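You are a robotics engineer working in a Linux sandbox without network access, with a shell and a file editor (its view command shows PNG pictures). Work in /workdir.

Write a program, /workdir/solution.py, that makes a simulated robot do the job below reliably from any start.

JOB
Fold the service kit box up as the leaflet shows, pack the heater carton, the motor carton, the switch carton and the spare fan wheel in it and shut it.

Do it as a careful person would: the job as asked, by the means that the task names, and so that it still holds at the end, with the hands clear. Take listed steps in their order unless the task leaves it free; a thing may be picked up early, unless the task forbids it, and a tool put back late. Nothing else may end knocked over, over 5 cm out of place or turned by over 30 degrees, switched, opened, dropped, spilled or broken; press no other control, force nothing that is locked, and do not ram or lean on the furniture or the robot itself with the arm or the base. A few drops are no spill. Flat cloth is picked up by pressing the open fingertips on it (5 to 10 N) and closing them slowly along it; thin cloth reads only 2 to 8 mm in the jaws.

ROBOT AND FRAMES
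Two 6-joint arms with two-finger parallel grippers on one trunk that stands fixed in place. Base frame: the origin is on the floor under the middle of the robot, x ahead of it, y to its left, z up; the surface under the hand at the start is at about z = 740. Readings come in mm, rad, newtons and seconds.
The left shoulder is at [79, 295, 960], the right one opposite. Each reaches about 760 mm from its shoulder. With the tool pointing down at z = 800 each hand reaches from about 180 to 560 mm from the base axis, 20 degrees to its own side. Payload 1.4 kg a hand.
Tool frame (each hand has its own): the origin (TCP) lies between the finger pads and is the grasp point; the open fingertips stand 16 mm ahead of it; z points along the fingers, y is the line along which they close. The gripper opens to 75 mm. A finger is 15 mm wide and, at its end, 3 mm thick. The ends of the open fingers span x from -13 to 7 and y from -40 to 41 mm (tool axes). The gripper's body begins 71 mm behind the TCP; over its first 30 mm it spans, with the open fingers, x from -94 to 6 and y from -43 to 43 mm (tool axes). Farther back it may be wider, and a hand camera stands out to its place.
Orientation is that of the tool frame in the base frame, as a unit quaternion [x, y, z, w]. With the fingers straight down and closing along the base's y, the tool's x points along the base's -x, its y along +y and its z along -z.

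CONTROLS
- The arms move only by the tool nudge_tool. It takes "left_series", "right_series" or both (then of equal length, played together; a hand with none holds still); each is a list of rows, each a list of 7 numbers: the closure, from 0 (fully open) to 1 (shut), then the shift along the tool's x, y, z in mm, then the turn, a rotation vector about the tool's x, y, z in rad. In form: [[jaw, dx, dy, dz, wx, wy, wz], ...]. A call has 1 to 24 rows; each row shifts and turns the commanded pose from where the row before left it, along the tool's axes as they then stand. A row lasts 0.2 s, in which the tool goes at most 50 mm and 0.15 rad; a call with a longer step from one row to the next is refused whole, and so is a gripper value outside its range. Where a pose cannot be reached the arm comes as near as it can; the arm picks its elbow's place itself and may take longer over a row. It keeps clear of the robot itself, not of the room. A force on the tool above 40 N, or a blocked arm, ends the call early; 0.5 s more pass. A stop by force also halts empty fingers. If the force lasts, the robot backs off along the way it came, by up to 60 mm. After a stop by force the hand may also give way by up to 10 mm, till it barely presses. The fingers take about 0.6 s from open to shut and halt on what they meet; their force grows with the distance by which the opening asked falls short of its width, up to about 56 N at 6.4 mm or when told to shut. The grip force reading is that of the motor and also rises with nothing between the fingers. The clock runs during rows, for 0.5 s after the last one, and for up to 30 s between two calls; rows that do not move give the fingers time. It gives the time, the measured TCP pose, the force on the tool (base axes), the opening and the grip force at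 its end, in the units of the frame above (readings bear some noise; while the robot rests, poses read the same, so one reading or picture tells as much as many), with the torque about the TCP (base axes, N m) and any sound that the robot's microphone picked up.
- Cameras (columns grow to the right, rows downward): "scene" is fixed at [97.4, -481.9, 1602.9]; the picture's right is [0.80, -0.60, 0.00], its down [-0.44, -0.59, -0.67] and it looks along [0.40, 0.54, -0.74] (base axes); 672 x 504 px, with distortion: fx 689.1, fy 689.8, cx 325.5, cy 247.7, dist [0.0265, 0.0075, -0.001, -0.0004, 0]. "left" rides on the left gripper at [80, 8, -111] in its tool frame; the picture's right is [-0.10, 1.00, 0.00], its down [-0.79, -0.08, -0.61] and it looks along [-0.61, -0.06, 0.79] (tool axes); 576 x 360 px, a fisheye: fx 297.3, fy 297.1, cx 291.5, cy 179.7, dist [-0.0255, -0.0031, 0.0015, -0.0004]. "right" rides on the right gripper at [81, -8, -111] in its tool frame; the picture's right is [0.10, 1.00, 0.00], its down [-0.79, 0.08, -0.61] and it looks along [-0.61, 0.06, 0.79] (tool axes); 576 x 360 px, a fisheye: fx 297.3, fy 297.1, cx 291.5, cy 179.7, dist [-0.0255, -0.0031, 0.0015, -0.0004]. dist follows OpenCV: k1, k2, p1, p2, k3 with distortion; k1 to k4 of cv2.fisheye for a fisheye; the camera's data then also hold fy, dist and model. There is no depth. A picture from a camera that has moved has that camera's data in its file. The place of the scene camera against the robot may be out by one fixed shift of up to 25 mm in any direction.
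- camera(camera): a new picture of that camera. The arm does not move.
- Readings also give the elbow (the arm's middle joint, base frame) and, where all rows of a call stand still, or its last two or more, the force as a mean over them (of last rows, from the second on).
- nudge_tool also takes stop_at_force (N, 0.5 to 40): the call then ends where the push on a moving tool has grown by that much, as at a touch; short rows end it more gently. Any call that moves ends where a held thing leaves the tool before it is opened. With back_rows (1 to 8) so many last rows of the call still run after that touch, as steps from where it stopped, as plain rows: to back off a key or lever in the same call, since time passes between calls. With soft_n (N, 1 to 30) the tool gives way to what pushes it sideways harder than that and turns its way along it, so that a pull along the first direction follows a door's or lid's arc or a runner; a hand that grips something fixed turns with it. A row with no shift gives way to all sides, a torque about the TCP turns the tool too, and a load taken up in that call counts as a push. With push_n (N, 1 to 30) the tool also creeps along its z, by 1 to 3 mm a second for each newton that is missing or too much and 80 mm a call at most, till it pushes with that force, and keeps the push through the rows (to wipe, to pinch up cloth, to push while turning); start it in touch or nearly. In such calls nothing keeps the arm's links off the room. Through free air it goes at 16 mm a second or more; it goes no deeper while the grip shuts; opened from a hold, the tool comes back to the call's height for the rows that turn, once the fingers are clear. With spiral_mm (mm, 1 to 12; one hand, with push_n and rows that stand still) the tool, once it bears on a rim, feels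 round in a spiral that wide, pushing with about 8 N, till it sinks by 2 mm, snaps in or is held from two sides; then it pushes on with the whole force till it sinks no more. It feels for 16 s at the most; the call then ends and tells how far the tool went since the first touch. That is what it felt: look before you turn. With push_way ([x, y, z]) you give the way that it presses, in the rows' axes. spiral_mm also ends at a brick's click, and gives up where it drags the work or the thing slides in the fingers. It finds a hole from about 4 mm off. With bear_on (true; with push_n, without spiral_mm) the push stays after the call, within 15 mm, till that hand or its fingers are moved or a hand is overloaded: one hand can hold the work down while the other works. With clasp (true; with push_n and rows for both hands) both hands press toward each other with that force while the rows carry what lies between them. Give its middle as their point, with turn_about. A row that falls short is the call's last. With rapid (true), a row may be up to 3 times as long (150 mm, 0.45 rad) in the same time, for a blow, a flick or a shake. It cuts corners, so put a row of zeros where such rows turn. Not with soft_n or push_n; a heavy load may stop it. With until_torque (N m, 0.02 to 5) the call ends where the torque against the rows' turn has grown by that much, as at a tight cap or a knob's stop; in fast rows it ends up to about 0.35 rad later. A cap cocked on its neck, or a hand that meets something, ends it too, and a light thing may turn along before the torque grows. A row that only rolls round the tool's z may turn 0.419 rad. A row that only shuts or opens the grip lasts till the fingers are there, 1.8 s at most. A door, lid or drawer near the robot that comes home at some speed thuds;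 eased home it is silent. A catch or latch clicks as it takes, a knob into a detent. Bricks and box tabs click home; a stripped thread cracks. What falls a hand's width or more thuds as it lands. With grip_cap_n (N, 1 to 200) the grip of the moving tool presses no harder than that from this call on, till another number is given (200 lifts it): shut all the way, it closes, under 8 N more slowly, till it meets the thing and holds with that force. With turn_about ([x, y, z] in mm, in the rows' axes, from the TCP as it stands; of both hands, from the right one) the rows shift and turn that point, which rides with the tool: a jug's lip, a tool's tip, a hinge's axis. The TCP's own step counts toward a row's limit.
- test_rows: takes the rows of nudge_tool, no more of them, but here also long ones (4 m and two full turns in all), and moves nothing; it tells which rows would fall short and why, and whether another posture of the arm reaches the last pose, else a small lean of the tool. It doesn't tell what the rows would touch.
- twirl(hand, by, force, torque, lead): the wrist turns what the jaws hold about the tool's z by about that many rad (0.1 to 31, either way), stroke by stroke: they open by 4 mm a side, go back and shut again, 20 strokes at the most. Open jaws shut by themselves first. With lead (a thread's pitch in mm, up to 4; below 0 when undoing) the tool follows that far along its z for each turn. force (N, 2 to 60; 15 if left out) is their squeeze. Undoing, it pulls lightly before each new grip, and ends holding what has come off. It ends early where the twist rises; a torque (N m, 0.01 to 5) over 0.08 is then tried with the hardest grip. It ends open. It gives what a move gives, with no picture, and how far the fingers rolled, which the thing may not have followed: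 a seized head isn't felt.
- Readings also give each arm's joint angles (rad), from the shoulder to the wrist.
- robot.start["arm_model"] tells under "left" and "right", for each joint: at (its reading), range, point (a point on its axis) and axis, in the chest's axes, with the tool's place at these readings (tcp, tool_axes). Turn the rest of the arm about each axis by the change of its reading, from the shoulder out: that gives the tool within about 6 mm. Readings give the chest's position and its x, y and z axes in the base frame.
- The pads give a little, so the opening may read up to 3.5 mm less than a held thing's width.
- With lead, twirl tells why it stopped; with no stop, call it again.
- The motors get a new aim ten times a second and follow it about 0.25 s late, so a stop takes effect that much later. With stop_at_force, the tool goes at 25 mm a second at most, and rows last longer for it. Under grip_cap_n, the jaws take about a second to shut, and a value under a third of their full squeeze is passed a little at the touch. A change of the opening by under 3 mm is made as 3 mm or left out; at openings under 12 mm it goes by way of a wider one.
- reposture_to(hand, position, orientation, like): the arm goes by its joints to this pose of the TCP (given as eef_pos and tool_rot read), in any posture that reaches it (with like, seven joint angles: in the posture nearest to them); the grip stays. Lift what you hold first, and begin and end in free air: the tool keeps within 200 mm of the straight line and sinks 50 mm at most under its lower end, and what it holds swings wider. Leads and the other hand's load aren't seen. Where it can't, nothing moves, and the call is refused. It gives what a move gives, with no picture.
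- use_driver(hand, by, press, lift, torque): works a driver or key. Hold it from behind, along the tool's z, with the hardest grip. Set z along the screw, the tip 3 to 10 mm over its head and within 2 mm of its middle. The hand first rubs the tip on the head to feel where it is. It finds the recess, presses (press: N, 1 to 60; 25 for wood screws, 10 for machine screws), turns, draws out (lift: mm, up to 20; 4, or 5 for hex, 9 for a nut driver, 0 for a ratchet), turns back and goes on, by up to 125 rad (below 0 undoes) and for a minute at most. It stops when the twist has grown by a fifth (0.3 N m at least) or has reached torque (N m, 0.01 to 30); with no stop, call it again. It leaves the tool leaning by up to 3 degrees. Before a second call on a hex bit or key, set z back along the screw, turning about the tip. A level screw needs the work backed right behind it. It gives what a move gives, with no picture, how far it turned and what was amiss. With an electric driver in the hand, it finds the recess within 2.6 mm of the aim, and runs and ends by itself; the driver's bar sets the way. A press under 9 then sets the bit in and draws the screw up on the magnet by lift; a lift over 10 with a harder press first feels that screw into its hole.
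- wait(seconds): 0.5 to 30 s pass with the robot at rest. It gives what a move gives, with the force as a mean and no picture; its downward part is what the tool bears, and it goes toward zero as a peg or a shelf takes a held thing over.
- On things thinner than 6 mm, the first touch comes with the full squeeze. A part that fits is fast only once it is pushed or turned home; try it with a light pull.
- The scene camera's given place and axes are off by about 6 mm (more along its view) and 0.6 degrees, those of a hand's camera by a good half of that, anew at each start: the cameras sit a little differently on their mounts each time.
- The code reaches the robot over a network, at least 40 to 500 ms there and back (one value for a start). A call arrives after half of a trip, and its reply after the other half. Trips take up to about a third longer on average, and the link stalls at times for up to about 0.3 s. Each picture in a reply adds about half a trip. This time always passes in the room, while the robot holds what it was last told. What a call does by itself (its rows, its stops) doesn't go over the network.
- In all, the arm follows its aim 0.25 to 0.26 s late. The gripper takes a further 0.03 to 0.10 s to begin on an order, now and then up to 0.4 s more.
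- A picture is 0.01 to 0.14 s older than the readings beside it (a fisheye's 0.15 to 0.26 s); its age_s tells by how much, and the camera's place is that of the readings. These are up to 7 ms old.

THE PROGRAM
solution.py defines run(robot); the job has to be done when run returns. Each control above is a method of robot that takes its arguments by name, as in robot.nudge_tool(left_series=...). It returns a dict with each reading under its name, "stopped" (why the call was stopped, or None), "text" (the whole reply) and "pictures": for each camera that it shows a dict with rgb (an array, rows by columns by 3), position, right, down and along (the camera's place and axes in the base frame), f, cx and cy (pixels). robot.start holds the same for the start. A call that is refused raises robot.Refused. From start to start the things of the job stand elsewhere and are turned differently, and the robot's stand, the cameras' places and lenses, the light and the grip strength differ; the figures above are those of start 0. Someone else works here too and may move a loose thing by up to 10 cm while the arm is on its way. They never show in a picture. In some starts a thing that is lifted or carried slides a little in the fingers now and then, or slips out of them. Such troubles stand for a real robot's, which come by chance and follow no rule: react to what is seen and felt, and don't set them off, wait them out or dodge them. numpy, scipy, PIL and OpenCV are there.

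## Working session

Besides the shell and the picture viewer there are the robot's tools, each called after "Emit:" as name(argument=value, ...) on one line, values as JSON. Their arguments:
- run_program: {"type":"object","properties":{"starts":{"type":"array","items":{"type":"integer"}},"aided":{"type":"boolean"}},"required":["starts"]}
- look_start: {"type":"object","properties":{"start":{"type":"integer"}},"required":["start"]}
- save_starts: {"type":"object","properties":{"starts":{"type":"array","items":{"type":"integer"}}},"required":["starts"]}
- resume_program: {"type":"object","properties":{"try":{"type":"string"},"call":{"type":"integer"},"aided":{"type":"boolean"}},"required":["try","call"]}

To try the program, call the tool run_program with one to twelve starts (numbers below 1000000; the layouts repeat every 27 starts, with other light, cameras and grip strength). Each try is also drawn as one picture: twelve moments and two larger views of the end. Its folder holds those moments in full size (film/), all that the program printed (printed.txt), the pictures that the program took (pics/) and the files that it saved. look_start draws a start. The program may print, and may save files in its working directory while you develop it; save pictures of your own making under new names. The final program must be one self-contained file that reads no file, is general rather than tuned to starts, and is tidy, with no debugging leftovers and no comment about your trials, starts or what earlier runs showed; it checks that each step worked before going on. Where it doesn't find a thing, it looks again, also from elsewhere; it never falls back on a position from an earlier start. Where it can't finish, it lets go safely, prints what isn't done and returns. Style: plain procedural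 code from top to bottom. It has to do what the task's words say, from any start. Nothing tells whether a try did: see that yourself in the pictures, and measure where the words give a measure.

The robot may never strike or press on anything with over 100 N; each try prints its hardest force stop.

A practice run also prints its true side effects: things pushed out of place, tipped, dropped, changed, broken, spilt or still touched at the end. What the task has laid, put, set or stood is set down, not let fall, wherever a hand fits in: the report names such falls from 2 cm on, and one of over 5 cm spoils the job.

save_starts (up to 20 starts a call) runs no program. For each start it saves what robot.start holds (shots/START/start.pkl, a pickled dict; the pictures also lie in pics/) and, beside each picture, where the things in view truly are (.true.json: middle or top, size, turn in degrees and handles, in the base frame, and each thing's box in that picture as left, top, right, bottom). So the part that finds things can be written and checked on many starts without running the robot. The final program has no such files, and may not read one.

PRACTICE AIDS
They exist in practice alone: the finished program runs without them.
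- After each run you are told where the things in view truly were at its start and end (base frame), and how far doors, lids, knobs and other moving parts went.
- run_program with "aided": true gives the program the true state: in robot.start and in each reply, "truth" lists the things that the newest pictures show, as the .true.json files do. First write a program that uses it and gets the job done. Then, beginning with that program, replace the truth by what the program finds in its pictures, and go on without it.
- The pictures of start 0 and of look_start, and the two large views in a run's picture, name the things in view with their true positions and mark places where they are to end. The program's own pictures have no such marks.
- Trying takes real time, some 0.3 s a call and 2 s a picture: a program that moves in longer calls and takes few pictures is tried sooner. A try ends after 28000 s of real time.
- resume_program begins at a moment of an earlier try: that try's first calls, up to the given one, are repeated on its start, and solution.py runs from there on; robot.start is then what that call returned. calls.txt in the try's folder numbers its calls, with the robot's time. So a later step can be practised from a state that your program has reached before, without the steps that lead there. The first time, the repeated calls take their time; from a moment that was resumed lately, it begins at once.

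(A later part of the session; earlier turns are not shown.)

```bash
cd /workdir && cat src/c_motion.py src/g_run.py
```

```text
# ---------------------------------------------------------------- moving

# A pose of the fingertips with an opening (None keeps it) and a force that the hand is to exert at a point.
Aim = namedtuple('Aim', 'p R width force at', defaults=(None, None, None))
Option = namedtuple('Option', 'score hand aims shape')


def other(hand):
    return HANDS[hand == 'left']


def call(control, **arguments):
    try:
        reply = getattr(S.robot, control)(**arguments)
    except S.robot.Refused as refusal:
        raise Trouble(f'{control} was refused: {refusal}')
    if control not in ('camera', 'test_rows'):
        S.reply = reply
        S.clicked |= 'click' in reply['text']
    return reply


def reading(hand):
    R = Rotation.from_quat(S.reply[hand + '_tool_rot']).as_matrix()
    return S.reply[hand + '_eef_pos'] + TIP * R[:, 2], R


def opening(hand):
    return S.reply[hand + '_opening']


def corrected(hand, q, errors=None):
    """Where the hand truly is at these joint readings, given the errors of the joints and of the shoulder's place."""
    errors = S.errors[hand] if errors is None else errors
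    p, R = forward(hand, q + errors[:6])[:2]
    return Aim(p + errors[6:], R)


def actual(hand):
    return corrected(hand, inverse(hand, *reading(hand))[0])


def joints(hand, aim):
    return inverse(hand, aim.p - S.errors[hand][6:], aim.R)[0] - S.errors[hand][:6]


def command(hand, aim):
    """The pose to ask for: the soft joints have to be led beyond the aim to exert its force."""
    q = joints(hand, aim)
    if aim.force is not None:
        axes, places = forward(hand, q + S.errors[hand][:6])[2:]
        lever = (aim.p if aim.at is None else aim.at) - S.errors[hand][6:] - places
        q = q + np.cross(axes, lever / 1000) @ aim.force / STIFFNESS
    return forward(hand, q)[:2]


def in_box(p, R, width=None, force=None, at=None, pose=None):
    origin, axes = box_frame(pose)
    return Aim(origin + axes @ p, axes @ R * (1, S.mirror, 1), width,
               None if force is None else axes @ force, None if at is None else origin + axes @ at)


def to_box(aim):
    origin, axes = box_frame()
    return Aim((aim.p - origin) @ axes, axes.T @ aim.R * (1, S.mirror, 1), aim.width,
               None if aim.force is None else aim.force @ axes)


def clear_of(aim, up=0, back=0, width=None):
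    """An aim without its force, raised and drawn back along the fingers."""
    return Aim(aim.p + UP * up - back * aim.R[:, 2], aim.R, aim.width if width is None else width)


def row(start, end, jaw):
    (p, R), (p_end, R_end) = start, end
    shift = p_end - TIP * R_end[:, 2] - p + TIP * R[:, 2]
    return [float(value) for value in (jaw, *(shift @ R), *turn_vector(R.T @ R_end))]


def move(paths, step=25, spin=.12, again=2, **options):
    """Lead the hands together through their aims, by at most `step` mm and `spin` rad a row."""
    poses = {hand: [S.sent[hand]] for hand in paths}
    jaws = {hand: [S.jaws[hand]] for hand in paths}
    for index in range(max(map(len, paths.values()))):
        legs, count = {}, 1
        for hand, aims in paths.items():
            S.aim[hand] = aim = aims[min(index, len(aims) - 1)]
            (p, R), (p_end, R_end), jaw = poses[hand][-1], command(hand, aim), jaws[hand][-1]
            jaw_end = jaw if aim.width is None else np.clip(1 - aim.width / 75, 0, 1)
            legs[hand] = p, R, jaw, p_end - p, turn_vector(R.T @ R_end), jaw_end - jaw
            count = max(count, np.linalg.norm(p_end - p) / step, np.linalg.norm(legs[hand][4]) / spin)
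        for share in np.linspace(0, 1, int(np.ceil(count)) + 1)[1:]:
            for hand, (p, R, jaw, shift, twist, closing) in legs.items():
                poses[hand].append((p + shift * share, R @ rotation(twist * share)))
                jaws[hand].append(np.clip(jaw + closing * share, 0, 1))
    rows = {hand: list(map(row, poses[hand], poses[hand][1:], jaws[hand][1:])) for hand in paths}
    for first in range(0, max(map(len, rows.values())), 24):
        reply = call('nudge_tool', **{hand + '_series': rows[hand][first:first + 24] for hand in paths}, **options)
        for hand in paths:
            S.sent[hand], S.jaws[hand] = poses[hand][:first + 25][-1], jaws[hand][:first + 25][-1]
        if reply['stopped'] or 'out of reach' in reply['text']:
            S.sent.update({hand: reading(hand) for hand in (HANDS if reply['stopped'] else paths)})
            if again and not S.carried and 'left the tool' in (reply['stopped'] or ''):
                return move({hand: [S.aim[hand]] * 2 for hand in HANDS}, step, spin, again - 1, **options)
            raise Trouble(reply['stopped'] or 'a pose was out of reach')


def go(hand, aims, **options):
    move({hand: aims}, **options)


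def follow(hand, aims, lead=0, gain=.8, **options):
    """Go through the aims with a lead that makes up for the arm's lag; gives the lead for what follows."""
    go(hand, [aim._replace(p=aim.p + lead) for aim in aims], **options)
    lead = lead + gain * (aims[-1].p - actual(hand).p)
    return lead * min(1, 35 / np.linalg.norm(lead))


def trace(hand, aims, **options):
    lead = 0
    for aim in aims:
        lead = follow(hand, [aim], lead, **options)


def set_jaws(hand, width, rows=3, **options):
    go(hand, [S.aim[hand]._replace(width=width)] * rows, **options)


def freedom(hand, aim):
    """How freely the arm takes an aim, in rad or in units of 100 mm; below zero it cannot."""
    sent = command(hand, aim)
    margins = [(hand_points(aim.p, aim.R, aim.width or 0)[HAND[:, 2] < -61, 2].min() - TABLE) / 100]
    if aim.force is not None:
        margins += [1.25 - np.linalg.norm(sent[0] - aim.p) / 100,
                    3 * (.36 - np.linalg.norm(turn_vector(sent[1] @ aim.R.T)))]
    for p, R in [sent] + [aim[:2]] * (aim.force is not None):
        q, stretch = inverse(hand, p, R)
        points = hand_points(p, R, 40)
        trunk = np.interp(points[:, 2], [850, 930], [178, 150]) - 25 * (HAND[:, 0] > 55)
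        margins += [(q - LOW).min(), (HIGH - q).min(), stretch / 100, (points[:, 0] - trunk).min() / 150,
                    (forward(hand, q)[3][3:, 0].min() - 165) / 200]
    return min(margins)


def ranked(candidates, ignore=(), depth=0, gap=None):
    """Options, best first, from (hand, aims, penalty, shape). The hand has to clear the parts, and with `gap`
    also the card from `depth` behind the fingertips on, but for what `ignore` names."""
    options = []
    for hand, aims, penalty, shape in candidates:
        least = .3
        for aim in aims:
            least = min(least, freedom(hand, aim)) if least > 0 else least
        if least > 0:
            options.append(Option(least - penalty, hand, aims, shape))

    def fits(option):
        points = np.array([hand_points(aim.p, aim.R, aim.width or 0) for aim in option.aims])
        return part_gap(points.reshape(-1, 3), ignore) > 3 and (
            gap is None or card_gap(points[:, HAND[:, 2] <= -depth].reshape(-1, 3), ignore) > gap)

    return list(itertools.islice(filter(fits, sorted(options, key=lambda option: -option.score)), 250))


def passable(*options):
    """Ask the robot whether it can play these options one after the other."""
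    rows, last = {hand: [] for hand in HANDS}, dict(S.sent)
    for _, hand, aims, _ in options:
        start, end = joints(hand, S.aim[hand]), joints(hand, aims[0])
        for aim in [corrected(hand, start + (end - start) * share) for share in (.33, .66)] + list(aims):
            rows[hand].append(row(last[hand], command(hand, aim), .5))
            rows[other(hand)].append([.5] + [0.] * 6)
            last[hand] = command(hand, aim)
    return 'fall short' not in call('test_rows', **{hand + '_series': rows[hand] for hand in HANDS})['text']


def choose(options, skip=0):
    """The best option that the robot can play; `skip` passes over those that have been tried."""
    playable = list(itertools.islice(filter(passable, options[:20]), skip + 1))
    if not playable:
        raise Trouble('no arm gets there')
    return playable[-1]


def room(hand, aim):
    """Clearance of a hand, and of what it carries, from the card, the parts, the table and the other arm."""
    points = hand_points(aim.p, aim.R, aim.width)
    if S.carried and S.carried[0] == hand:
        points = np.vstack([points, aim.p + S.carried[1] @ aim.R.T])
    arms = apart(arm_balls(hand, aim.p, aim.R), arm_balls(other(hand), *actual(other(hand))[:2]))
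    return min(card_gap(points), part_gap(points), points[:, 2].min() - TABLE, arms - 10,
               20 + 200 * freedom(hand, aim))


def travel(hand, aim, step=40):
    """Swing through free air to an aim, by a higher way if the direct one is not clear."""
    def raised(pose, height):
        return np.clip(joints(hand, clear_of(pose, height)), LOW + .1, HIGH - .1)

    start = S.aim[hand]
    width = 75 * (1 - S.jaws[hand]) if aim.width is None else aim.width
    routes = [[]] + [[raised(start, height), raised(aim, height)] for height in (40, 90, 150)]
    routes += [[raised(start, height), joints(hand, home(hand)), raised(aim, height)] for height in (60, 130)]
    wanted = min(22, room(hand, clear_of(start, width=width)), room(hand, clear_of(aim, width=width))) - 3
    paths = []
    for route in routes:
        route = [joints(hand, start)] + route + [joints(hand, aim)]
        path = [corrected(hand, q)._replace(width=width) for a, b in zip(route, route[1:])
                for q in np.linspace(a, b, int(abs(b - a).max() / .1) + 2)[1:]]
        paths.append((min(room(hand, pose) for pose in path), path))
        if paths[-1][0] >= wanted:
            break
    go(hand, max(paths, key=lambda entry: entry[0])[1], step=step, spin=.145)


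def home(hand):
    """Beside the box and well above it, with the camera on it."""
    return Aim(np.array([330., 280 * SIDE[hand], 945]), turn(EX, -35 * SIDE[hand]) @ frame(-UP, -EX), 75)


def settle(hand):
    """Name the commanded pose outright, as the relative steps add up small errors."""
    p, R = S.sent[hand]
    call('reposture_to', hand=hand, position=(p - TIP * R[:, 2]).tolist(),
         orientation=Rotation.from_matrix(R).as_quat().tolist())


def go_home(hand):
    if np.linalg.norm(S.aim[hand].p - home(hand).p) > 1:
        travel(hand, home(hand)._replace(width=None))
        set_jaws(hand, 75, grip_cap_n=200)
        settle(hand)


def pointing(hand, p, lean, side=0, roll=0):
    """Fingers down at p, leaning away from the shoulder and to the side, and rolled."""
    out = unit((p - shoulder(hand)) * (1, 1, 0))
    return frame(out * np.tan(np.radians(lean)) + cross(UP, out) * np.tan(np.radians(side)) - UP, turn(UP, roll) @ -out)


# ---------------------------------------------------------------- the job

FOLDING, SHUTTING = 81, 89  # how far the lid is turned from straight ahead for the tray, and for the work on the lid


def begin(robot):
    S.robot, S.reply, S.carried, S.clicked, S.latched = robot, robot.start, None, False, False
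    S.errors = {hand: np.zeros(9) for hand in HANDS}
    S.sent = {hand: reading(hand) for hand in HANDS}
    S.aim = {hand: Aim(*reading(hand), 75) for hand in HANDS}
    S.jaws = dict.fromkeys(HANDS, 0.)
    S.mount = {hand: given_mount(hand) for hand in HANDS}
    S.pose, S.mirror, S.angles, S.parts = np.array([450., 0, -90]), 1, dict.fromkeys(PANELS, 0.), {}


def raise_side(name, tried):
    ratchet(choose(scoop_options(name, (0, -35, 35), HANDS), tried), 60)


def raise_inner_wall(name, tried):
    ratchet(choose(scoop_options(name, (0, -15, 15), HANDS, (42, 36)), tried), 24)


def raise_lid_panel(name, tried):
    offsets = (0, -35, 35) if name == 'flap' else (0, 14)
    ratchet(with_hold(scoop_options(name, offsets, [S.lid_hand]), TRAY_SPOTS, tried), 58)


def raise_first_side():
    """The first side is the handle by which the blank is brought to the working place."""
    scores = [max([-1] + [option.score for option in scoop_options(name, (0, -35, 35), HANDS)]) for name in SIDES]
    fold_to(SIDES[np.argmax(scores)], 52, raise_side)
    centre_box(FOLDING)


def fold_sides():
    fold_to('inner', 20, raise_inner_wall)  # later the ears would be in the gripper's way
    for name in SIDES:
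        fold_to(name, 52, raise_side)
    centre_box(FOLDING, 25)
    for name in SIDES:
        crease_side(name, 0)
        fold_to(name, 72, crease_side)


def fold_ears():
    for name in BACK_EARS + FRONT_EARS:
        fold_to(name, 70, fold_ear)
    for name in SIDES:
        fold_to(name, 76, nudge_side)


def fold_front_wall():
    insist('lock the front wall', lambda: S.latched, roll_front_wall)
    centre_box(SHUTTING, 12)
    for name in BACK_EARS:
        fold_to(name, 87, lambda name, tried: fold_ear(name, tried, 172))


def fold_back_wall():
    insist('fold the back wall', lambda: S.angles['back'] > 20, crease_back_wall)
    insist('lay the lid flat', lambda: S.angles['back'] < 9, flatten_lid)
    centre_box(SHUTTING, 12)


def fold_wings_and_flap():
    for name in WINGS + ['flap']:
        fold_to(name, 52, raise_lid_panel)
    centre_box(SHUTTING, 15)
    for name in WINGS:
        fold_to(name, 90, iron_wing)
    fold_to('flap', 46, raise_lid_panel)


def pack_parts():
    for name in PARTS:
        insist(f'pack the {name}', lambda: is_packed(name), lambda tried: pack(name, tried), 7)


def shut_box():
    centre_box(SHUTTING, 25)
    insist('shut the lid', is_shut, shut_lid, 5)


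STEPS = (('find the blank and the parts', survey), ('clear the table round the blank', clear_table),
         ('raise the first side', raise_first_side), ('fold the sides', fold_sides), ('fold the ears', fold_ears),
         ('fold the front wall', fold_front_wall), ('fold the back wall', fold_back_wall),
         ('fold the wings and the flap', fold_wings_and_flap), ('pack the parts', pack_parts), ('shut the box', shut_box))


def run(robot):
    begin(robot)
    for index, (_, step) in enumerate(STEPS):
        try:
            step()
        except (Trouble, GiveUp) as reason:
            back_off()
            print(f'Stopped ({reason}). Not done: ' + ', '.join(task for task, _ in STEPS[index:]) + '.')
            return
    print('The box is folded, packed and shut.')
```

```bash
cd /workdir && cat src/e_fold.py
```

```text
# ---------------------------------------------------------------- trying, checking and trying again

def withdraw(hand):
    """Let go of whatever the hand holds or presses and go home."""
    if S.carried and S.carried[0] == hand:
        set_down(hand)
    if np.linalg.norm(S.aim[hand].p - home(hand).p) > 1:
        here = actual(hand)._replace(width=opening(hand) + 20 * (opening(hand) > 2))
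        away = clear_of(here, 60, 30)
        go(hand, [here, here, away if freedom(hand, away) > 0 else clear_of(here, 50)], step=12)
        go_home(hand)


def back_off():
    for hand in 2 * sorted(HANDS, key=lambda hand: -actual(hand).p[2]):
        try:
            withdraw(hand)
        except Trouble as trouble:
            print(f'The {hand} hand is hindered: {trouble}')


def insist(task, done, act, tries=4):
    """Act until the task is seen to be done. `act` is told how often it has been tried."""
    for tried in range(tries):
        if done():
            return
        try:
            act(tried)
        except Trouble as trouble:
            print(f'Could not {task} this time: {trouble}')
            back_off()
            review(PANELS)
    if not done():
        raise GiveUp(task)


def fold_to(name, least, how, tries=4):
    insist(f'fold the {name}', lambda: S.angles[name] >= least, lambda tried: how(name, tried), tries)


# ---------------------------------------------------------------- holding the blank down and moving it

def hold_aim(hand, spot, shape, press=None, lift=0):
    p = in_box([*spot, CARD], np.eye(3)).p
    R = pointing(hand, p, *shape)
    return Aim(p + UP * (lift + 4 * np.hypot(*R[:2, 2])), R, 0, press and press * unit(.2 * R[:, 2] - UP))


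def swept(option):
    aims = [clear_of(aim) for aim in option.aims] + [aim for aim in option.aims if aim.force is not None]
    return np.vstack([arm_balls(option.hand, *command(option.hand, aim)) for aim in aims])


def with_hold(options, spots, skip=0):
    """Choose one of the options, and press the blank down with the other hand where it is not in the way."""
    lying = [name for name, (R, _) in folded(S.angles).items() if R[2, 2] > cos(12)]
    shapes = list(itertools.product((10, 25, 40), (-40, -20, 0, 20, 40), (0, -55, 55, -105, 105)))
    holds, pairs = {}, []
    for hand in {other(work.hand) for work in options[:30]}:
        found = ranked(((hand, [hold_aim(hand, spot, shape, lift=75), hold_aim(hand, spot, shape, 20)],
                         (shape[0] + abs(shape[1])) / 900 + rank / 200, (spot, shape))
                        for rank, spot in enumerate(spots) for shape in shapes), lying, gap=8)
        holds[hand] = [(hold, swept(hold._replace(aims=hold.aims[1:]))) for hold in found]
    for work in options[:30]:
        balls, scored = swept(work), []
        for hold, held in holds[other(work.hand)]:
            gap = min(70, apart(balls, held))
            score = min(work.score, hold.score, (gap - 15) / 100) + .2 * (work.score + hold.score + gap / 300)
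            scored.append((score, hold, work))
        pairs += sorted(scored, key=lambda pair: -pair[0])[:1]
    pairs.sort(key=lambda pair: -pair[0])
    playable = list(itertools.islice((pair[1:] for pair in pairs[:15] if passable(*pair[1:])), skip + 1))
    if not playable:
        raise Trouble('the two arms do not get there together')
    hold, work = playable[-1]
    travel(hold.hand, hold.aims[0])
    go(hold.hand, [hold_aim(hold.hand, *hold.shape, lift=12)])
    go(hold.hand, [hold_aim(hold.hand, *hold.shape), hold.aims[1]], step=5)
    return work


def finish(hand, unsure=()):
    """Take the working hand and then the holding hand away, and see how the box stands."""
    go_home(hand)
    holder = other(hand)
    if S.aim[holder].force is not None:
        go(holder, [clear_of(S.aim[holder]), clear_of(S.aim[holder], 75)], step=15)
    review(unsure)


def upright(name, lean, flip):
    """Fingers down and closing across the hinge of a panel, leaning along that hinge."""
    return turn(PANELS[name].out, lean) @ frame(-UP, flip * hinge_axis(name))


def on_hinge(name, offset):
    return PANELS[name].hinge + offset * abs(hinge_axis(name))


def wall_aim(pose, angle, name, offset, R, width, lift=0):
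    panel = PANELS[name]
    p = on_hinge(name, offset) + (panel.length - 20) * (cos(angle) * panel.out + sin(angle) * UP)
    return in_box(p + UP * lift, R, width, pose=pose)


def offset_to(goal):
    return np.r_[goal[:2] - S.pose[:2], wrap(goal[2] - S.pose[2])]


def shift_box(goal, tried):
    """Take the box by a standing side and slide it to the goal, or as far toward it as the arm allows."""
    walls = [name for name in SIDES if S.angles[name] > 45]
    shapes = [(name, offset, upright(name, lean, flip), abs(lean) / 300) for name in walls
              for offset in (-20, 20) for lean in (-20, 0, 20) for flip in (1, -1)]

    def plan(share, name, *grip):
        start = wall_aim(S.pose, S.angles[name], name, *grip, 40)
        end = wall_aim(S.pose + share * offset_to(goal), 90, name, *grip, 30)
        return [clear_of(start, back=60), start, end, clear_of(end, back=60)]

    _, hand, aims, (share, *grip) = choose(ranked(
        (hand, plan(share, *shape[:3]), shape[3] + (1 - share) / 2, (share, *shape[:3]))
        for hand in HANDS for shape in shapes for share in (1, .6, .3)), tried // 2)
    travel(hand, aims[0])
    look(hand)
    aims, way = plan(share, *grip), share * offset_to(goal)
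    go(hand, aims[:2], step=12)
    set_jaws(hand, 0, grip_cap_n=200)
    if not 1 < opening(hand) < 8:
        raise Trouble('the side is not between the fingers')
    go(hand, [wall_aim(S.pose + way * k, 90, *grip, 0, 3) for k in np.linspace(0, 1, 5)[1:]], step=12, spin=.08)
    trace(hand, [aims[2]._replace(width=0)] * 2, step=12)
    S.pose = S.pose + way
    set_jaws(hand, 30)
    go(hand, aims[3:], step=12)
    finish(hand, walls)


def work_pose(heading):
    """Where both arms reach the box well: lengthwise in front of the robot and all on the table."""
    return np.array([S.work_x, S.mirror * 45., -S.mirror * heading])


def centre_box(heading, tolerance=18):
    goal = work_pose(heading)
    insist('bring the box in front of the robot', lambda: abs(offset_to(goal) * (1, 1, 3)).max() < tolerance,
           lambda tried: shift_box(goal, tried), 6)


# ---------------------------------------------------------------- raising a panel from the table

def scoop_aim(name, offset, R, inside, tilt, span, press=0, lift=0, width=None, share=0):
    """One fingertip on the card, `inside` from the crease, the other `span` farther out; tilted about the first."""
    out, T = PANELS[name].out, turn(hinge_axis(name), tilt)
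    inner = on_hinge(name, offset) + UP * (CARD / 2 + lift + 6 * abs(R[2, 0])) - out * inside
    R = T @ R
    force = press * unit(.45 * R[:, 2] * (tilt > 10) - UP) if press else None
    return in_box(inner + T @ out * span / 2, R, span if width is None else width, force, inner + T @ out * span * share)


def scoop_options(name, offsets, hands, tilts=(48, 42, 36)):
    length, candidates = PANELS[name].length, []
    for hand, offset, lean, flip, tilt in itertools.product(hands, offsets, range(-30, 31, 6), (1, -1), tilts):
        shape = name, offset, upright(name, lean, flip)
        aims = [scoop_aim(*shape, 10, 0, length + 17, lift=70), scoop_aim(*shape, 0, -3, length, 20),
                scoop_aim(*shape, 0, tilt, length, 16)]
        candidates.append((hand, aims, abs(lean) / 400 + (48 - tilt) / 120, (shape, tilt)))
    return ranked(candidates, [name], depth=41, gap=6)


def ratchet(option, goal, strokes=8):
    """Pinch a panel between its crease and its edge and tilt it up, stroke by stroke, until it stays at `goal`."""
    hand, (shape, tilt) = option.hand, option.shape
    name, length = shape[0], PANELS[shape[0]].length

    def aim(*place, **more):
        return scoop_aim(*shape, *place, **more)

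    travel(hand, option.aims[0])
    look(hand)
    go(hand, [aim(10, 0, length + 17, lift=20)], step=15)
    for _ in range(strokes):
        angle = max(0, S.angles[name])
        if angle >= goal:
            break
        span = length * cos(angle + 3) + CARD * sin(angle)
        go(hand, [aim(8, -3, span + 17, lift=8), aim(8, -3, span + 17), aim(8, -3, span + 17, 20, share=.35)], step=5)
        if angle < 10:
            width = length - 6
            go(hand, [aim(8 - 2 * k, -3, length + 8 - 2 * k, 20, width=length + 9 - 3 * k, share=.35)
                      for k in range(5)], step=2, grip_cap_n=200)
        else:
            width = 0
            go(hand, [aim(2, -3, span + 2, 19, width=0, share=.2)] * 6, step=4, grip_cap_n=15)
            span = opening(hand)
        go(hand, [aim(0, angle, span, press, width=width) for angle, press in ((6, 20), (.55 * tilt, 19), (tilt, 16))],
           step=4, spin=.045)
        span = opening(hand)
        wide = min(length + 17, span + 45)
        go(hand, [aim(0, tilt - 20, span, 8, width=width), aim(0, tilt - 20, span, 2, width=span + 4),
                  aim(5, tilt - 22, wide, lift=6), aim(8, 0, wide, lift=14)], step=8, spin=.07)
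        look(hand, [name])
    go(hand, [clear_of(S.aim[hand], 65)], step=15)
    finish(hand, [name])


# ---------------------------------------------------------------- pushing a raised panel over

def crease_torque(name, angle):
    """What it takes to bend a crease that far, in N mm."""
    length = np.ptp(PANELS[name].outline @ hinge_axis(name)[:2])
    return 2.3 * length * np.radians(min(angle, .35 * angle + 10.4))


def push_aim(name, angles, spot, R, push=0, gap=0, fingers=SHUT_FINGERS):
    """Shut fingers against the outer face of a panel, with their tips at the blank's point `spot`."""
    axes, shift = folded(bent(angles))[name]
    points = np.array([*spot[:2], 0]) + fingers @ R.T @ axes
    points = points[outside(points[:, :2], PANELS[name].outline) < .5]
    touch = points[points[:, 2].argmax()]
    return in_box(shift + axes @ [*spot[:2], -touch[2] - gap], R, 0, axes[:, 2] * push if push else None,
                  shift + axes @ [*touch[:2], 0])


def one_finger(R, direction):
    """The shut fingers' surface without the back of the finger that lies toward `direction`."""
    keep = SHUT_FINGERS[:, 1] * (R[:, 1] @ direction) < 0
    return SHUT_FINGERS * np.c_[np.ones(len(keep)), keep, np.ones(len(keep))]


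def push_shapes(spot, facing, weight):
    """Ways for either hand to point down at a spot: hand, tool axes, penalty. Tool x should lie toward `facing`."""
    p = in_box(spot, np.eye(3)).p
    for hand, lean, side, roll in itertools.product(HANDS, (0, 12, 24), (-15, 0, 15), (0, -50, 50, -100, 100)):
        R = to_box(Aim(p, pointing(hand, p, lean, side, roll))).R
        yield hand, R, (lean + abs(side)) / 200 + weight * (1 - R[:, 0] @ facing)


def push(plan, shapes, spots, tried, unsure, steady=False, **clearance):
    """Hold the blank at one of `spots` and play a plan, which gives the ways in, along and out for a shape."""
    def outline(shape):
        way_in, arc, _ = plan(*shape)
        return [way_in[0], arc[0], arc[len(arc) * 5 // 9], arc[-1]]

    options = ranked(((hand, outline(shape), penalty, shape) for hand, shape, penalty in shapes), **clearance)
    _, hand, aims, shape = with_hold(options, spots, tried)
    travel(hand, aims[0])
    look(hand)
    way_in, arc, way_out = plan(*shape)
    go(hand, way_in, step=12)
    lead = 0
    for first in range(0, len(arc), 2):
        lead = follow(hand, arc[first:first + 2], lead * steady, step=8, spin=.08)
    follow(hand, arc[-1:], lead * steady, step=8)
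    go(hand, way_out, step=12)
    finish(hand, unsure)


def crease_side(name, tried):
    """Push a side far over, so that it springs back to nearly upright."""
    panel, far = PANELS[name], 150
    radius = panel.length - 18

    def plan(offset, R):
        def aim(angle, *load):
            return push_aim(name, {name: angle}, on_hinge(name, offset) + panel.out * radius, R, *load)

        start, rest = S.angles[name], .65 * (far - 16)
        arc = [aim(angle, .85 * crease_torque(name, angle) / np.interp(angle, [90, 115], [panel.length, radius])
                   * min(1, (angle - start) / (.35 * angle + 10.4)))
               for angle in np.linspace(start, far, int((far - start) / 12) + 2)]
        way_out = [aim(far + (rest - far) * k, crease_torque(name, far) / radius * max(0, .8 - k), gap)
                   for k, gap in ((.33, 0), (.66, 2), (1, 10))]
        return [clear_of(aim(start, 0, 12), 70), aim(start, 0, 12)], arc, way_out + [clear_of(way_out[-1], 60)]

    shapes = [(hand, (offset, R), penalty) for offset in (-35, 0, 35)
              for hand, R, penalty in push_shapes(on_hinge(name, offset), -panel.out, .1)]
    across = -panel.out[0]
    spots = [(45 * across, 0), (45 * across, 45), (45 * across, -45), (30 * across, 93), (30 * across, -93)]
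    push(plan, shapes, spots, tried, [name], steady=True)


def nudge_side(name, tried):
    """Stand a side upright again after the work on its ears has let it sag."""
    spot = on_hinge(name, -35) + PANELS[name].out * 32

    def plan(R):
        start, end = (push_aim(name, {name: angle}, spot, R, 0, 12) for angle in (S.angles[name], 78))
        return [clear_of(start, 70), start], [push_aim(name, {name: 92 + 6 * tried}, spot, R, 3)], [end, clear_of(end, 70)]

    shapes = [(hand, (R,), penalty) for hand, R, penalty in push_shapes(spot, UP, 0)]
    push(plan, shapes, [(0, 25), (-30, 25), (30, 25), (0, 60), (0, 93)], 0, [name])


def fold_ear(name, tried, far=145):
    """Swing an ear round, well past the right angle."""
    panel = PANELS[name]
    side = panel.parent

    def plan(R):
        def aim(angle, *load):
            give = np.interp(angle, [0, 30, 90, 150], [0, 6, 0, -6]) * (S.angles['front'] < 60)
            return push_aim(name, {name: angle, side: S.angles[side] + give}, panel.hinge + panel.out * 42, R, *load)

        start = S.angles[name]
        arc = [aim(angle, crease_torque(name, angle) / 42) for angle in np.linspace(start, far, int((far - start) / 15) + 2)]
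        way_out = [aim(far - 25), aim(far - 50, 0, 2), aim(80, 0, 8)]
        return [clear_of(aim(start, 0, 10), 75), aim(start, 0, 10)], arc, way_out + [clear_of(way_out[-1], 70)]

    corner = np.sign(panel.hinge) * (86.5, 65.5, 0)
    shapes = [(hand, (R,), penalty) for hand, R, penalty in push_shapes(corner, -np.sign(corner) * (.2, 1, 0), .15)]
    away = -panel.out[1]
    spots = [(0, 35 * away), (45, 35 * away), (-45, 35 * away), (0, 0)]
    push(plan, shapes, [(0, 93 * away)] * (away > 0 or S.angles['front'] < 20) + spots, tried, [name, side])


def iron_wing(name, tried):
    """Lay a wing flat on the lid, so that it springs back to just over upright and slips into the tray."""
    panel, far = PANELS[name], 178
    axis = hinge_axis(name)

    def plan(offset, side, roll, most):
        start = S.angles[name]

        def aim(angle, load=0, gap=0, back=0):
            lean = np.interp(angle, [70, 110, 150], [-5, most / 3, most] if abs(roll) < 50 else [10, .6 * most, most])
            R = turn(axis, lean) @ turn(panel.out, side) @ turn(UP, roll) @ frame(-UP, panel.out)
            radius = np.interp(angle, [70, 150, 178], [15, 17, 23])
            force = (crease_torque(name, angle) / np.interp(angle, [140, 165], [panel.length, radius])
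                     * min(1, (angle - start) / (.4 * angle + 8.4)))
            return push_aim(name, {name: angle, 'back': back, 'lid': 0}, on_hinge(name, offset) + panel.out * radius,
                            R, force * load, gap)

        first, last = aim(start, 0, 12, S.angles['back']), aim(95, 0, 14, 8)
        return ([clear_of(first, 65), first, aim(start, back=S.angles['back'] / 2), aim(start)],
                [aim(angle, 1) for angle in np.linspace(start, far, 9)],
                [aim(155, .5), aim(135, .3, 1), aim(115, .1, 4), last, clear_of(last, 60)])

    rolls = [(roll, most, abs(roll) / 300 + (32 - most) / 150) for roll in (-30, 0, 30) for most in (32, 24)]
    rolls += [(roll, most, .03 + (50 - most) / 150) for roll in (-105, -90, 90, 105) for most in (50, 44)]
    shapes = [(S.lid_hand, (offset, side, roll, most), abs(side) / 200 + penalty)
              for offset in (0, 14) for side in (-20, -10, 0, 10, 20) for roll, most, penalty in rolls]
    push(plan, shapes, TRAY_SPOTS, tried, [name, 'flap'], ignore=(name, 'lid'), gap=5)


TRAY_SPOTS = [(0, -35), (-40, -35), (40, -35)]


# ---------------------------------------------------------------- the front wall

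ROLL_X = 58  # where along the wall the fingers work, so that the gripper's body comes to lie over the other tab


def roll_aims(R0):
    """The way that stands the front wall up and tips its inner half over the ears."""
    aims, start = [], S.angles['inner'] + S.angles['top']
    for front, top, inner, radius, tilt, width in (
            (0, 0, start, 34, 45, 0), (15, 7, start + 16, 29, 45, 0), (35, 10, 50, 24, 45, 0), (55, 11, 52, 22, 45, 0),
            (73, 11, 54, 22, 45, 14), (84, 12, 60, 24, 38, 46), (86, 12, 74, 31, 26, -5), (87, 12, 86, 37, 14, -3)):
        T = turn(EX, tilt)
        force = .45 * crease_torque('inner', inner) / radius
        if top + inner < 80:
            force = min(force, crease_torque('front', front) / (radius + 7 + 49 * cos(top + inner)))
        p, R, _, force, _ = to_box(push_aim(
            'inner', {'front': front, 'top': top, 'inner': inner}, (ROLL_X, -125 - radius), T @ R0, force,
            fingers=SHUT_FINGERS if width >= 0 else one_finger(R0, -EY)))
        if width < 0:  # the other finger comes down that far outside the front wall
            width = (p[1] + 70.5 - width) / cos(tilt)
            force[1] = max(force[1], 0) + 2
        aims.append(in_box(p - T @ EY * width / 2, R, width, force, p))
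    return aims


def straddle_aim(R0, top, slope, press, gap, tilt=0, width=None):
    """One fingertip on the inner wall, which slopes down into the tray; the other outside the front wall."""
    T = turn(EX, tilt)
    p = np.array([ROLL_X, -69 + 7 * sin(top) + 38 * cos(slope) + 1.5 * sin(slope),
                  50.5 + 7 * cos(top) - 38 * sin(slope) + 1.5 * cos(slope)])
    span = (p[1] + 70.5 + gap) / cos(tilt)
    return in_box(p - T @ EY * span / 2, T @ R0, span if width is None else width, -UP * press, p)


def heel_aim(lean, height, width, press=0):
    """Fingers astride the doubled wall, leaning so far that the heel of the gripper bears on its top."""
    R, p = upright('inner', lean, -1), np.array([ROLL_X, -65, height])
    return in_box(p, R, width, -UP * press if press else None, p + R @ [-90, 0, -87])


def roll_front_wall(tried):
    """Stand the front wall up, roll its inner half over the ears and press until the tabs click into the slots."""
    hand, R0 = other(S.lid_hand), upright('inner', 16, -1)

    def way_in():
        first = to_box(roll_aims(R0)[0])
        first = in_box(first.p - 18 * EY, first.R, 0)
        return [clear_of(first, 60), first]

    outline = way_in() + roll_aims(R0)[3::2] + [heel_aim(27, 17, 13, 27)]
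    with_hold([Option(.2, hand, outline, None)], [(0, 25), (0, 10), (-30, 25), (30, 25), (-30, 45), (0, 45)])
    travel(hand, way_in()[0])
    look(hand)
    go(hand, way_in(), step=8)
    trace(hand, roll_aims(R0), gain=.7, step=6, spin=.08, grip_cap_n=200)
    for press in ((8, 15, 12, 3, 10), (8, 22, 20, 3, 5), (10, 32, 22, 3), (14, 45, 22, 2), (14, 45, 27, 2)):
        go(hand, [straddle_aim(R0, *press)] * 3, step=4, spin=.06)
        if actual(hand).p[2] < TABLE + 36:
            break
    go(hand, [straddle_aim(R0, 25, 68, 6, 1, width=0)] * 3, step=4, spin=.06)
    if opening(hand) > 14:
        raise Trouble('the inner wall did not come down')
    go(hand, [heel_aim(16, 22, 13)] * 3 + [heel_aim(27, 22, 13)] * 3, step=4, spin=.06)
    S.clicked = False
    for press in (14, 26):
        go(hand, [heel_aim(27, 17, 13, press)] * 5, step=4, spin=.06)
    extra = 2
    for _ in range(10):
        go(hand, [heel_aim(27, 17, 8, 27)] * 5, step=4, spin=.06)
        go(hand, [heel_aim(27, 17, 13, 27)] * 5, step=4, spin=.06)
        extra -= S.clicked
        if not extra:
            break
    S.latched = S.clicked
    go(hand, [heel_aim(27, 23, 13), heel_aim(27, 23, 30), clear_of(heel_aim(27, 23, 30), 60, 20)], step=8)
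    S.angles.update(dict.fromkeys(['front', 'top', 'inner'] + SIDES + FRONT_EARS, 89) if S.latched else {})
    finish(hand, [] if S.latched else ['front', 'inner'] + SIDES + FRONT_EARS)


# ---------------------------------------------------------------- the back wall

def tip_aim(offset, R0, angle, width, press=0):
    """The fingers round the front wall of the tray, which is tipped by `angle` about the back wall's crease."""
    T, crease = turn(EX, -angle), on_hinge('back', offset)
    return in_box(crease + T @ [0, -134.5, 24], T @ R0, width, -UP * press if press else None, crease)


def crease_back_wall(tried):
    """Fold the back wall by tipping the tray up onto it and down again, with the table holding the lid."""
    shapes = [(offset, upright('inner', lean, flip), abs(lean) / 500)
              for offset in (0, -45, 45) for lean in range(-32, 33, 8) for flip in (1, -1)]
    candidates = [(S.lid_hand, [clear_of(tip_aim(offset, R0, 0, 36), back=60), tip_aim(offset, R0, 0, 36),
                                tip_aim(offset, R0, 45, 9, 8), tip_aim(offset, R0, 88, 9, 8)],
                   penalty + abs(offset) / 1000, (offset, R0)) for offset, R0, penalty in shapes]
    _, hand, aims, grip = choose(ranked(candidates, ['front', 'top', 'inner'] + FRONT_EARS, gap=6), tried)
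    travel(hand, aims[0])
    look(hand)
    go(hand, [tip_aim(*grip, 0, 36)], step=12)
    set_jaws(hand, 0, 6, grip_cap_n=22)
    if not 5 < opening(hand) < 16:
        raise Trouble('the front wall is not between the fingers')
    go(hand, [tip_aim(*grip, angle, 0, min(8, angle / 4)) for angle in (*range(11, 89, 11), 88)], step=12, spin=.09)
    go(hand, [tip_aim(*grip, angle, 0, 3) for angle in (*range(77, -1, -11), 0)], step=12, spin=.09)
    go(hand, [tip_aim(*grip, 0, width) for width in (0, 20, 36)] + [clear_of(tip_aim(*grip, 0, 36), back=60)], step=12)
    S.angles['back'] = 35
    finish(hand, ['back'])


def flatten_lid(tried):
    """Press the lid down onto the table again, where its wings and its flap can be pinched up."""
    def plan(R):
        def aim(back, press=0, lift=0):
            axes, shift = folded(bent({'back': back, 'lid': 0}))['lid']
            return in_box(shift + axes @ [0, 140, CARD + lift], R, 0, -axes[:, 2] * press if press else None)

        start = S.angles['back']
        arc = [aim(start * k, press) for k, press in ((.7, 2), (.4, 4), (.1, 6), (0, 14))]
        return [clear_of(aim(start, 0, 15), 70), aim(start, 0, 15)], arc, [aim(0), clear_of(aim(0), 80)]

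    shapes = [(hand, (R,), penalty) for hand, R, penalty in push_shapes(np.array([0, 140, 0]), UP, 0)
              if hand == S.lid_hand]
    push(plan, shapes, TRAY_SPOTS, tried, ['back'], ignore=('lid', 'back'), gap=8)
```

```bash
cd /workdir && cat dev/h.py dev/lg.sh
```

```text
# ================================================================ development harness
import pickle, sys, time
H = SimpleNamespace(n=0, truth={}, off=np.zeros(2), shown={}, bx='', data=[], views=[], step=0)
def log(*a): print(*a, file=H.log); H.log.flush()
def I(v): return ','.join(str(int(round(x))) for x in v)
def tname(n):
    e = {'near': 'right' if S.mirror > 0 else 'left', 'far': 'left' if S.mirror > 0 else 'right'}
    w = n.split()
    if w[0] in e: return e[w[0]] + ' ' + ' '.join(w[1:]).replace('wing', 'lid wing')
    return {'front': 'front wall', 'top': 'wall top', 'inner': 'inner wall', 'back': 'back wall', 'lid': 'lid', 'flap': 'lid flap', 'floor': '?'}[n]
def sn(n): return ''.join(w[0] for w in n.split()).upper() if ' ' in n else n
def tangles(): return {n: H.truth[tname(n)]['now'] for n in PANELS if tname(n) in H.truth}
def tpose():
    b = H.truth.get('service kit box')
    return b and np.array([*(b['centre'][:2] + H.off), wrap(b['yaw'] + 90)])
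def tpart(n):
    t = H.truth.get(n)
    return t and np.array([*(t['centre'][:2] + H.off), t['foot_top_z'][0], t['yaw']])
def keep(r):
    if r.get('truth') is not None:
        H.fresh = {t['name'].replace('service kit box ', ''): t for t in r['truth']}; H.truth.update(H.fresh)
def where():
    f = sys._getframe(2); out = []
    while f:
        n = f.f_code.co_name
        if n not in ('move', 'go', 'follow', 'trace', 'set_jaws', 'call', '<lambda>', 'insist', 'fold_to', 'run', '<module>', 'h_call', 'h_see_box', 'h_see_part') and f.f_code.co_filename == __file__: out.append(f'{n}:{f.f_lineno}' if not out else n)
        f = f.f_back
    return '<'.join(out[:2])
_call = call
def h_call(control, **kw):
    r = _call(control, **kw); H.n += 1; keep(r)
    if control == 'test_rows':
        if 'fall short' in r['text']: log('   no:', r['text'][:110].replace('\n', ' '))
    elif control != 'camera':
        hs = ''
        for h in HANDS:
            if h + '_series' in kw:
                a = actual(h); ax = box_frame()[1]
                hs += f" {h[0]}:{I(to_box(a).p)} e{I((a.p - S.aim[h].p) @ ax)} F{I(r[h + '_force'] @ ax)} o{opening(h):.0f} g{r[h + '_finger_force']:.0f}"
        ex = [l for l in r['text'].split('\n') if not l.startswith(('time_s', 'left_', 'right_', 'chest', 'left joints allow', 'right joints allow', 'stopped in row', 'stops so far'))]
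        ch = ''
        if H.aided:
            T = tangles(); ch = ' '.join(f'{sn(n)}={v:.0f}' for n, v in T.items() if abs(v - H.shown.get(n, 0)) > 1.5); H.shown.update({n: v for n, v in T.items() if abs(v - H.shown.get(n, 0)) > 1.5})
        log(f"#{H.n} {where()}{hs} | {ch}" + (f" STOP {r['stopped'][:150]}" if r['stopped'] else '') + ''.join(' >> ' + l[:150] for l in ex))
        if FILM and any(w in where() for w in FILM): r2 = _call('camera', camera='scene'); H.n += 1; keep(r2)
    else: H.views.append((H.n, r['pictures'][kw['camera']]))
    return r
call = h_call
def pack_views(views): return [(v.hand, v.q, v.n, v.lens, v.jpg) for v in views]
_snap = snap
def snap(hand):
    v = _snap(hand); v.n = H.n; v.jpg = cv2.imencode('.png', H.views.pop()[1]['rgb'])[1]; return v
def record(kind, views, **more):
    H.data.append(dict(kind=kind, n=H.n, where=where(), views=pack_views(views), state={k: ({h: tuple(m) for h, m in S.mount.items()} if k == 'mount' else pickle.loads(pickle.dumps(getattr(S, k, None)))) for k in ('pose', 'angles', 'mirror', 'errors', 'mount', 'parts', 'carried')},
                       tpose=tpose() if H.aided else None, tangles=tangles() if H.aided else None, tparts={n: tpart(n) for n in PARTS} if H.aided else None, **more))
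    with open('data.pkl', 'ab') as f: pickle.dump(H.data.pop(), f)
_see_box = see_box
def h_see_box(views, unsure=()):
    record('box', views, unsure=list(unsure)); old = dict(S.angles); t0 = time.process_time()
    if SEE or not H.aided: _see_box(views, unsure)
    msg = ''
    if H.aided:
        T = tangles(); tp = tpose()
        if SEE:
            d = np.r_[S.pose[:2] - tp[:2], wrap(S.pose[2] - tp[2])]; bad = ' '.join(f'{sn(n)}={S.angles[n]:.0f}/{v:.0f}' for n, v in T.items() if abs(S.angles[n] - v) > 5)
            msg = f' err {np.round(d, 1).tolist()} {bad}' + (' BAD' if abs(d).max() > 4 or any(abs(S.angles[n] - v) > 10 for n, v in T.items()) else '')
        if SEE < 2: S.pose = tp; S.angles.update(T)
    log(f"   SEE#{H.n} {where()} {I(S.pose)}", ' '.join(f'{sn(n)}={v:.0f}' for n, v in S.angles.items() if abs(v - old[n]) > 3 or n in unsure and len(unsure) < 6) + msg)
see_box = h_see_box
_see_part = see_part
def h_see_part(name, views):
    record('part', views, name=name); ok = None; msg = ''
    if SEE or not H.aided: ok = _see_part(name, views)
    if H.aided and tpart(name) is not None:
        t = tpart(name)
        if ok and SEE: msg = f'err {np.round(np.r_[S.parts[name][:3] - t[:3], wrap(S.parts[name][3] - t[3], 180)], 1).tolist()}'
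        elif SEE: msg = 'BAD'
        if SEE < 2: S.parts[name] = t; ok = True
    log('   PART', name, ok and I(S.parts[name]), ok and I(to_box(Aim(S.parts[name][:3], np.eye(3))).p), msg)
    return ok
see_part = h_see_part
_calibrate = calibrate
def calibrate():
    log('   blank', I(S.pose)); _calibrate()
    if H.aided: H.off = np.zeros(2); H.off = (S.pose - tpose())[:2]
    log('   CAL', np.round(S.pose, 1), 'off', np.round(H.off, 1), H.aided and tpose()[2], *[f'{I(np.degrees(S.errors[h][:6]) * 10)}/{I(S.errors[h][6:])}' for h in HANDS])
_fit_blank = fit_blank
def fit_blank(view, poses):
    record('blank', [view], poses=poses); f = _fit_blank(view, poses); log('   fit', view.hand, round(f[0]), I(f[2])); return f
_choose, _with_hold = choose, with_hold
def describe(o): return f'{o.hand} {o.score:.2f} ' + ' '.join(str(x) for x in (o.shape if isinstance(o.shape, tuple) else ()) if not isinstance(x, (np.ndarray, tuple))) + f' z{I(100 * to_box(o.aims[1]).R[:, 2])} x{I(100 * to_box(o.aims[1]).R[:, 0])}'
def choose(options, skip=0):
    o = _choose(options, skip); log('   OPT', where(), describe(o), len(options)); return o
def with_hold(options, spots, skip=0):
    o = _with_hold(options, spots, skip); log('   OPT', where(), describe(o), len(options), 'hold', I(to_box(S.aim[other(o.hand)]).p[:2])); return o
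_insist = insist
def insist(task, done, act, tries=4):
    def logged(k):
        dump(f'c{H.n}'); log(f'=== {task} try {k} (call {H.n}, step {H.step})')
        try: act(k)
        except Trouble as t:
            log('   TROUBLE', t)
            if HALT: raise RuntimeError('halt')
            raise
    _insist(task, done, logged, tries)
def dump(name):
    d = {k: v for k, v in vars(S).items() if k not in ('robot', 'reply', 'first_views')}
    d = {k: ({h: tuple(a) for h, a in v.items()} if k in ('aim', 'mount') else v) for k, v in d.items()}
    pickle.dump((d, H.n, H.off, H.step, H.truth, pack_views(getattr(S, 'first_views', []))), open(f'state_{name}.pkl', 'wb'))
def unpack_view(hand, q, n, lens, png):
    v = as_view(hand, q, dict(zip(('f', 'fy', 'cx', 'cy', 'dist'), lens), rgb=cv2.imdecode(png, 1))); v.n, v.jpg = n, png; return v
_print = print
def run(robot):
    H.log = open('log.txt', 'w'); H.aided = robot.start.get('truth') is not None; keep(robot.start)
    if STATE:
        import base64
        d, H.n, H.off, H.step, H.truth, fv = pickle.loads(base64.b64decode(STATE)); vars(S).update(d); S.robot, S.reply = robot, robot.start
        S.aim = {h: Aim(*a) for h, a in S.aim.items()}; S.mount = {h: Aim(*a) for h, a in S.mount.items()}; S.first_views = [unpack_view(*v) for v in fv]
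    else: begin(robot)
    try:
        if 'experiment' in globals(): return experiment()
        for H.step in range(H.step, min(UNTIL, len(STEPS))):
            dump(f'c{H.n}'); log(f'##### step {H.step} {STEPS[H.step][0]} (call {H.n}) t={S.reply["time_s"]:.0f}')
            STEPS[H.step][1]()
        H.step += 1; dump(f'c{H.n}'); log('##### END', H.n, f't={S.reply["time_s"]:.0f}')
        if UNTIL > 10: call('wait', seconds=20); review(['back', 'lid'])
    except (Trouble, GiveUp, RuntimeError) as e: log('##### FAILED', repr(e)); call('camera', camera='scene')
    except Exception:
        import traceback; log(traceback.format_exc()[-1200:])
#!/bin/bash
# lg.sh [RUN] ; V=1 shows moves; A=from call, N=lines
d=$(ls -d /workdir/runs/${1:+$(printf %03d $1)}* | tail -1)
awk -v a=${A:-0} -v v=${V:-0} '{ if (match($0,/^#[0-9]+/)) n=substr($0,2,RLENGTH-1)+0; if (n<a) next; if ($0 ~ /^#[0-9]/ && $0 !~ /STOP|>>/ && (v==0 || $2 ~ /^(travel|go_home|settle)/)) next; if (v==0 && $0 ~ /SEE#/ && $0 !~ /BAD|review/) next; print }' $d/log.txt | grep -v -E "${X:-^zzz}" | sed -E 's/ o0 g4.//g; s/ \| *$//; s/np.float64//g' | cut -c1-${W:-150} | if [ -n "$A" ]; then head -${N:-60}; else tail -${N:-60}; fi
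```

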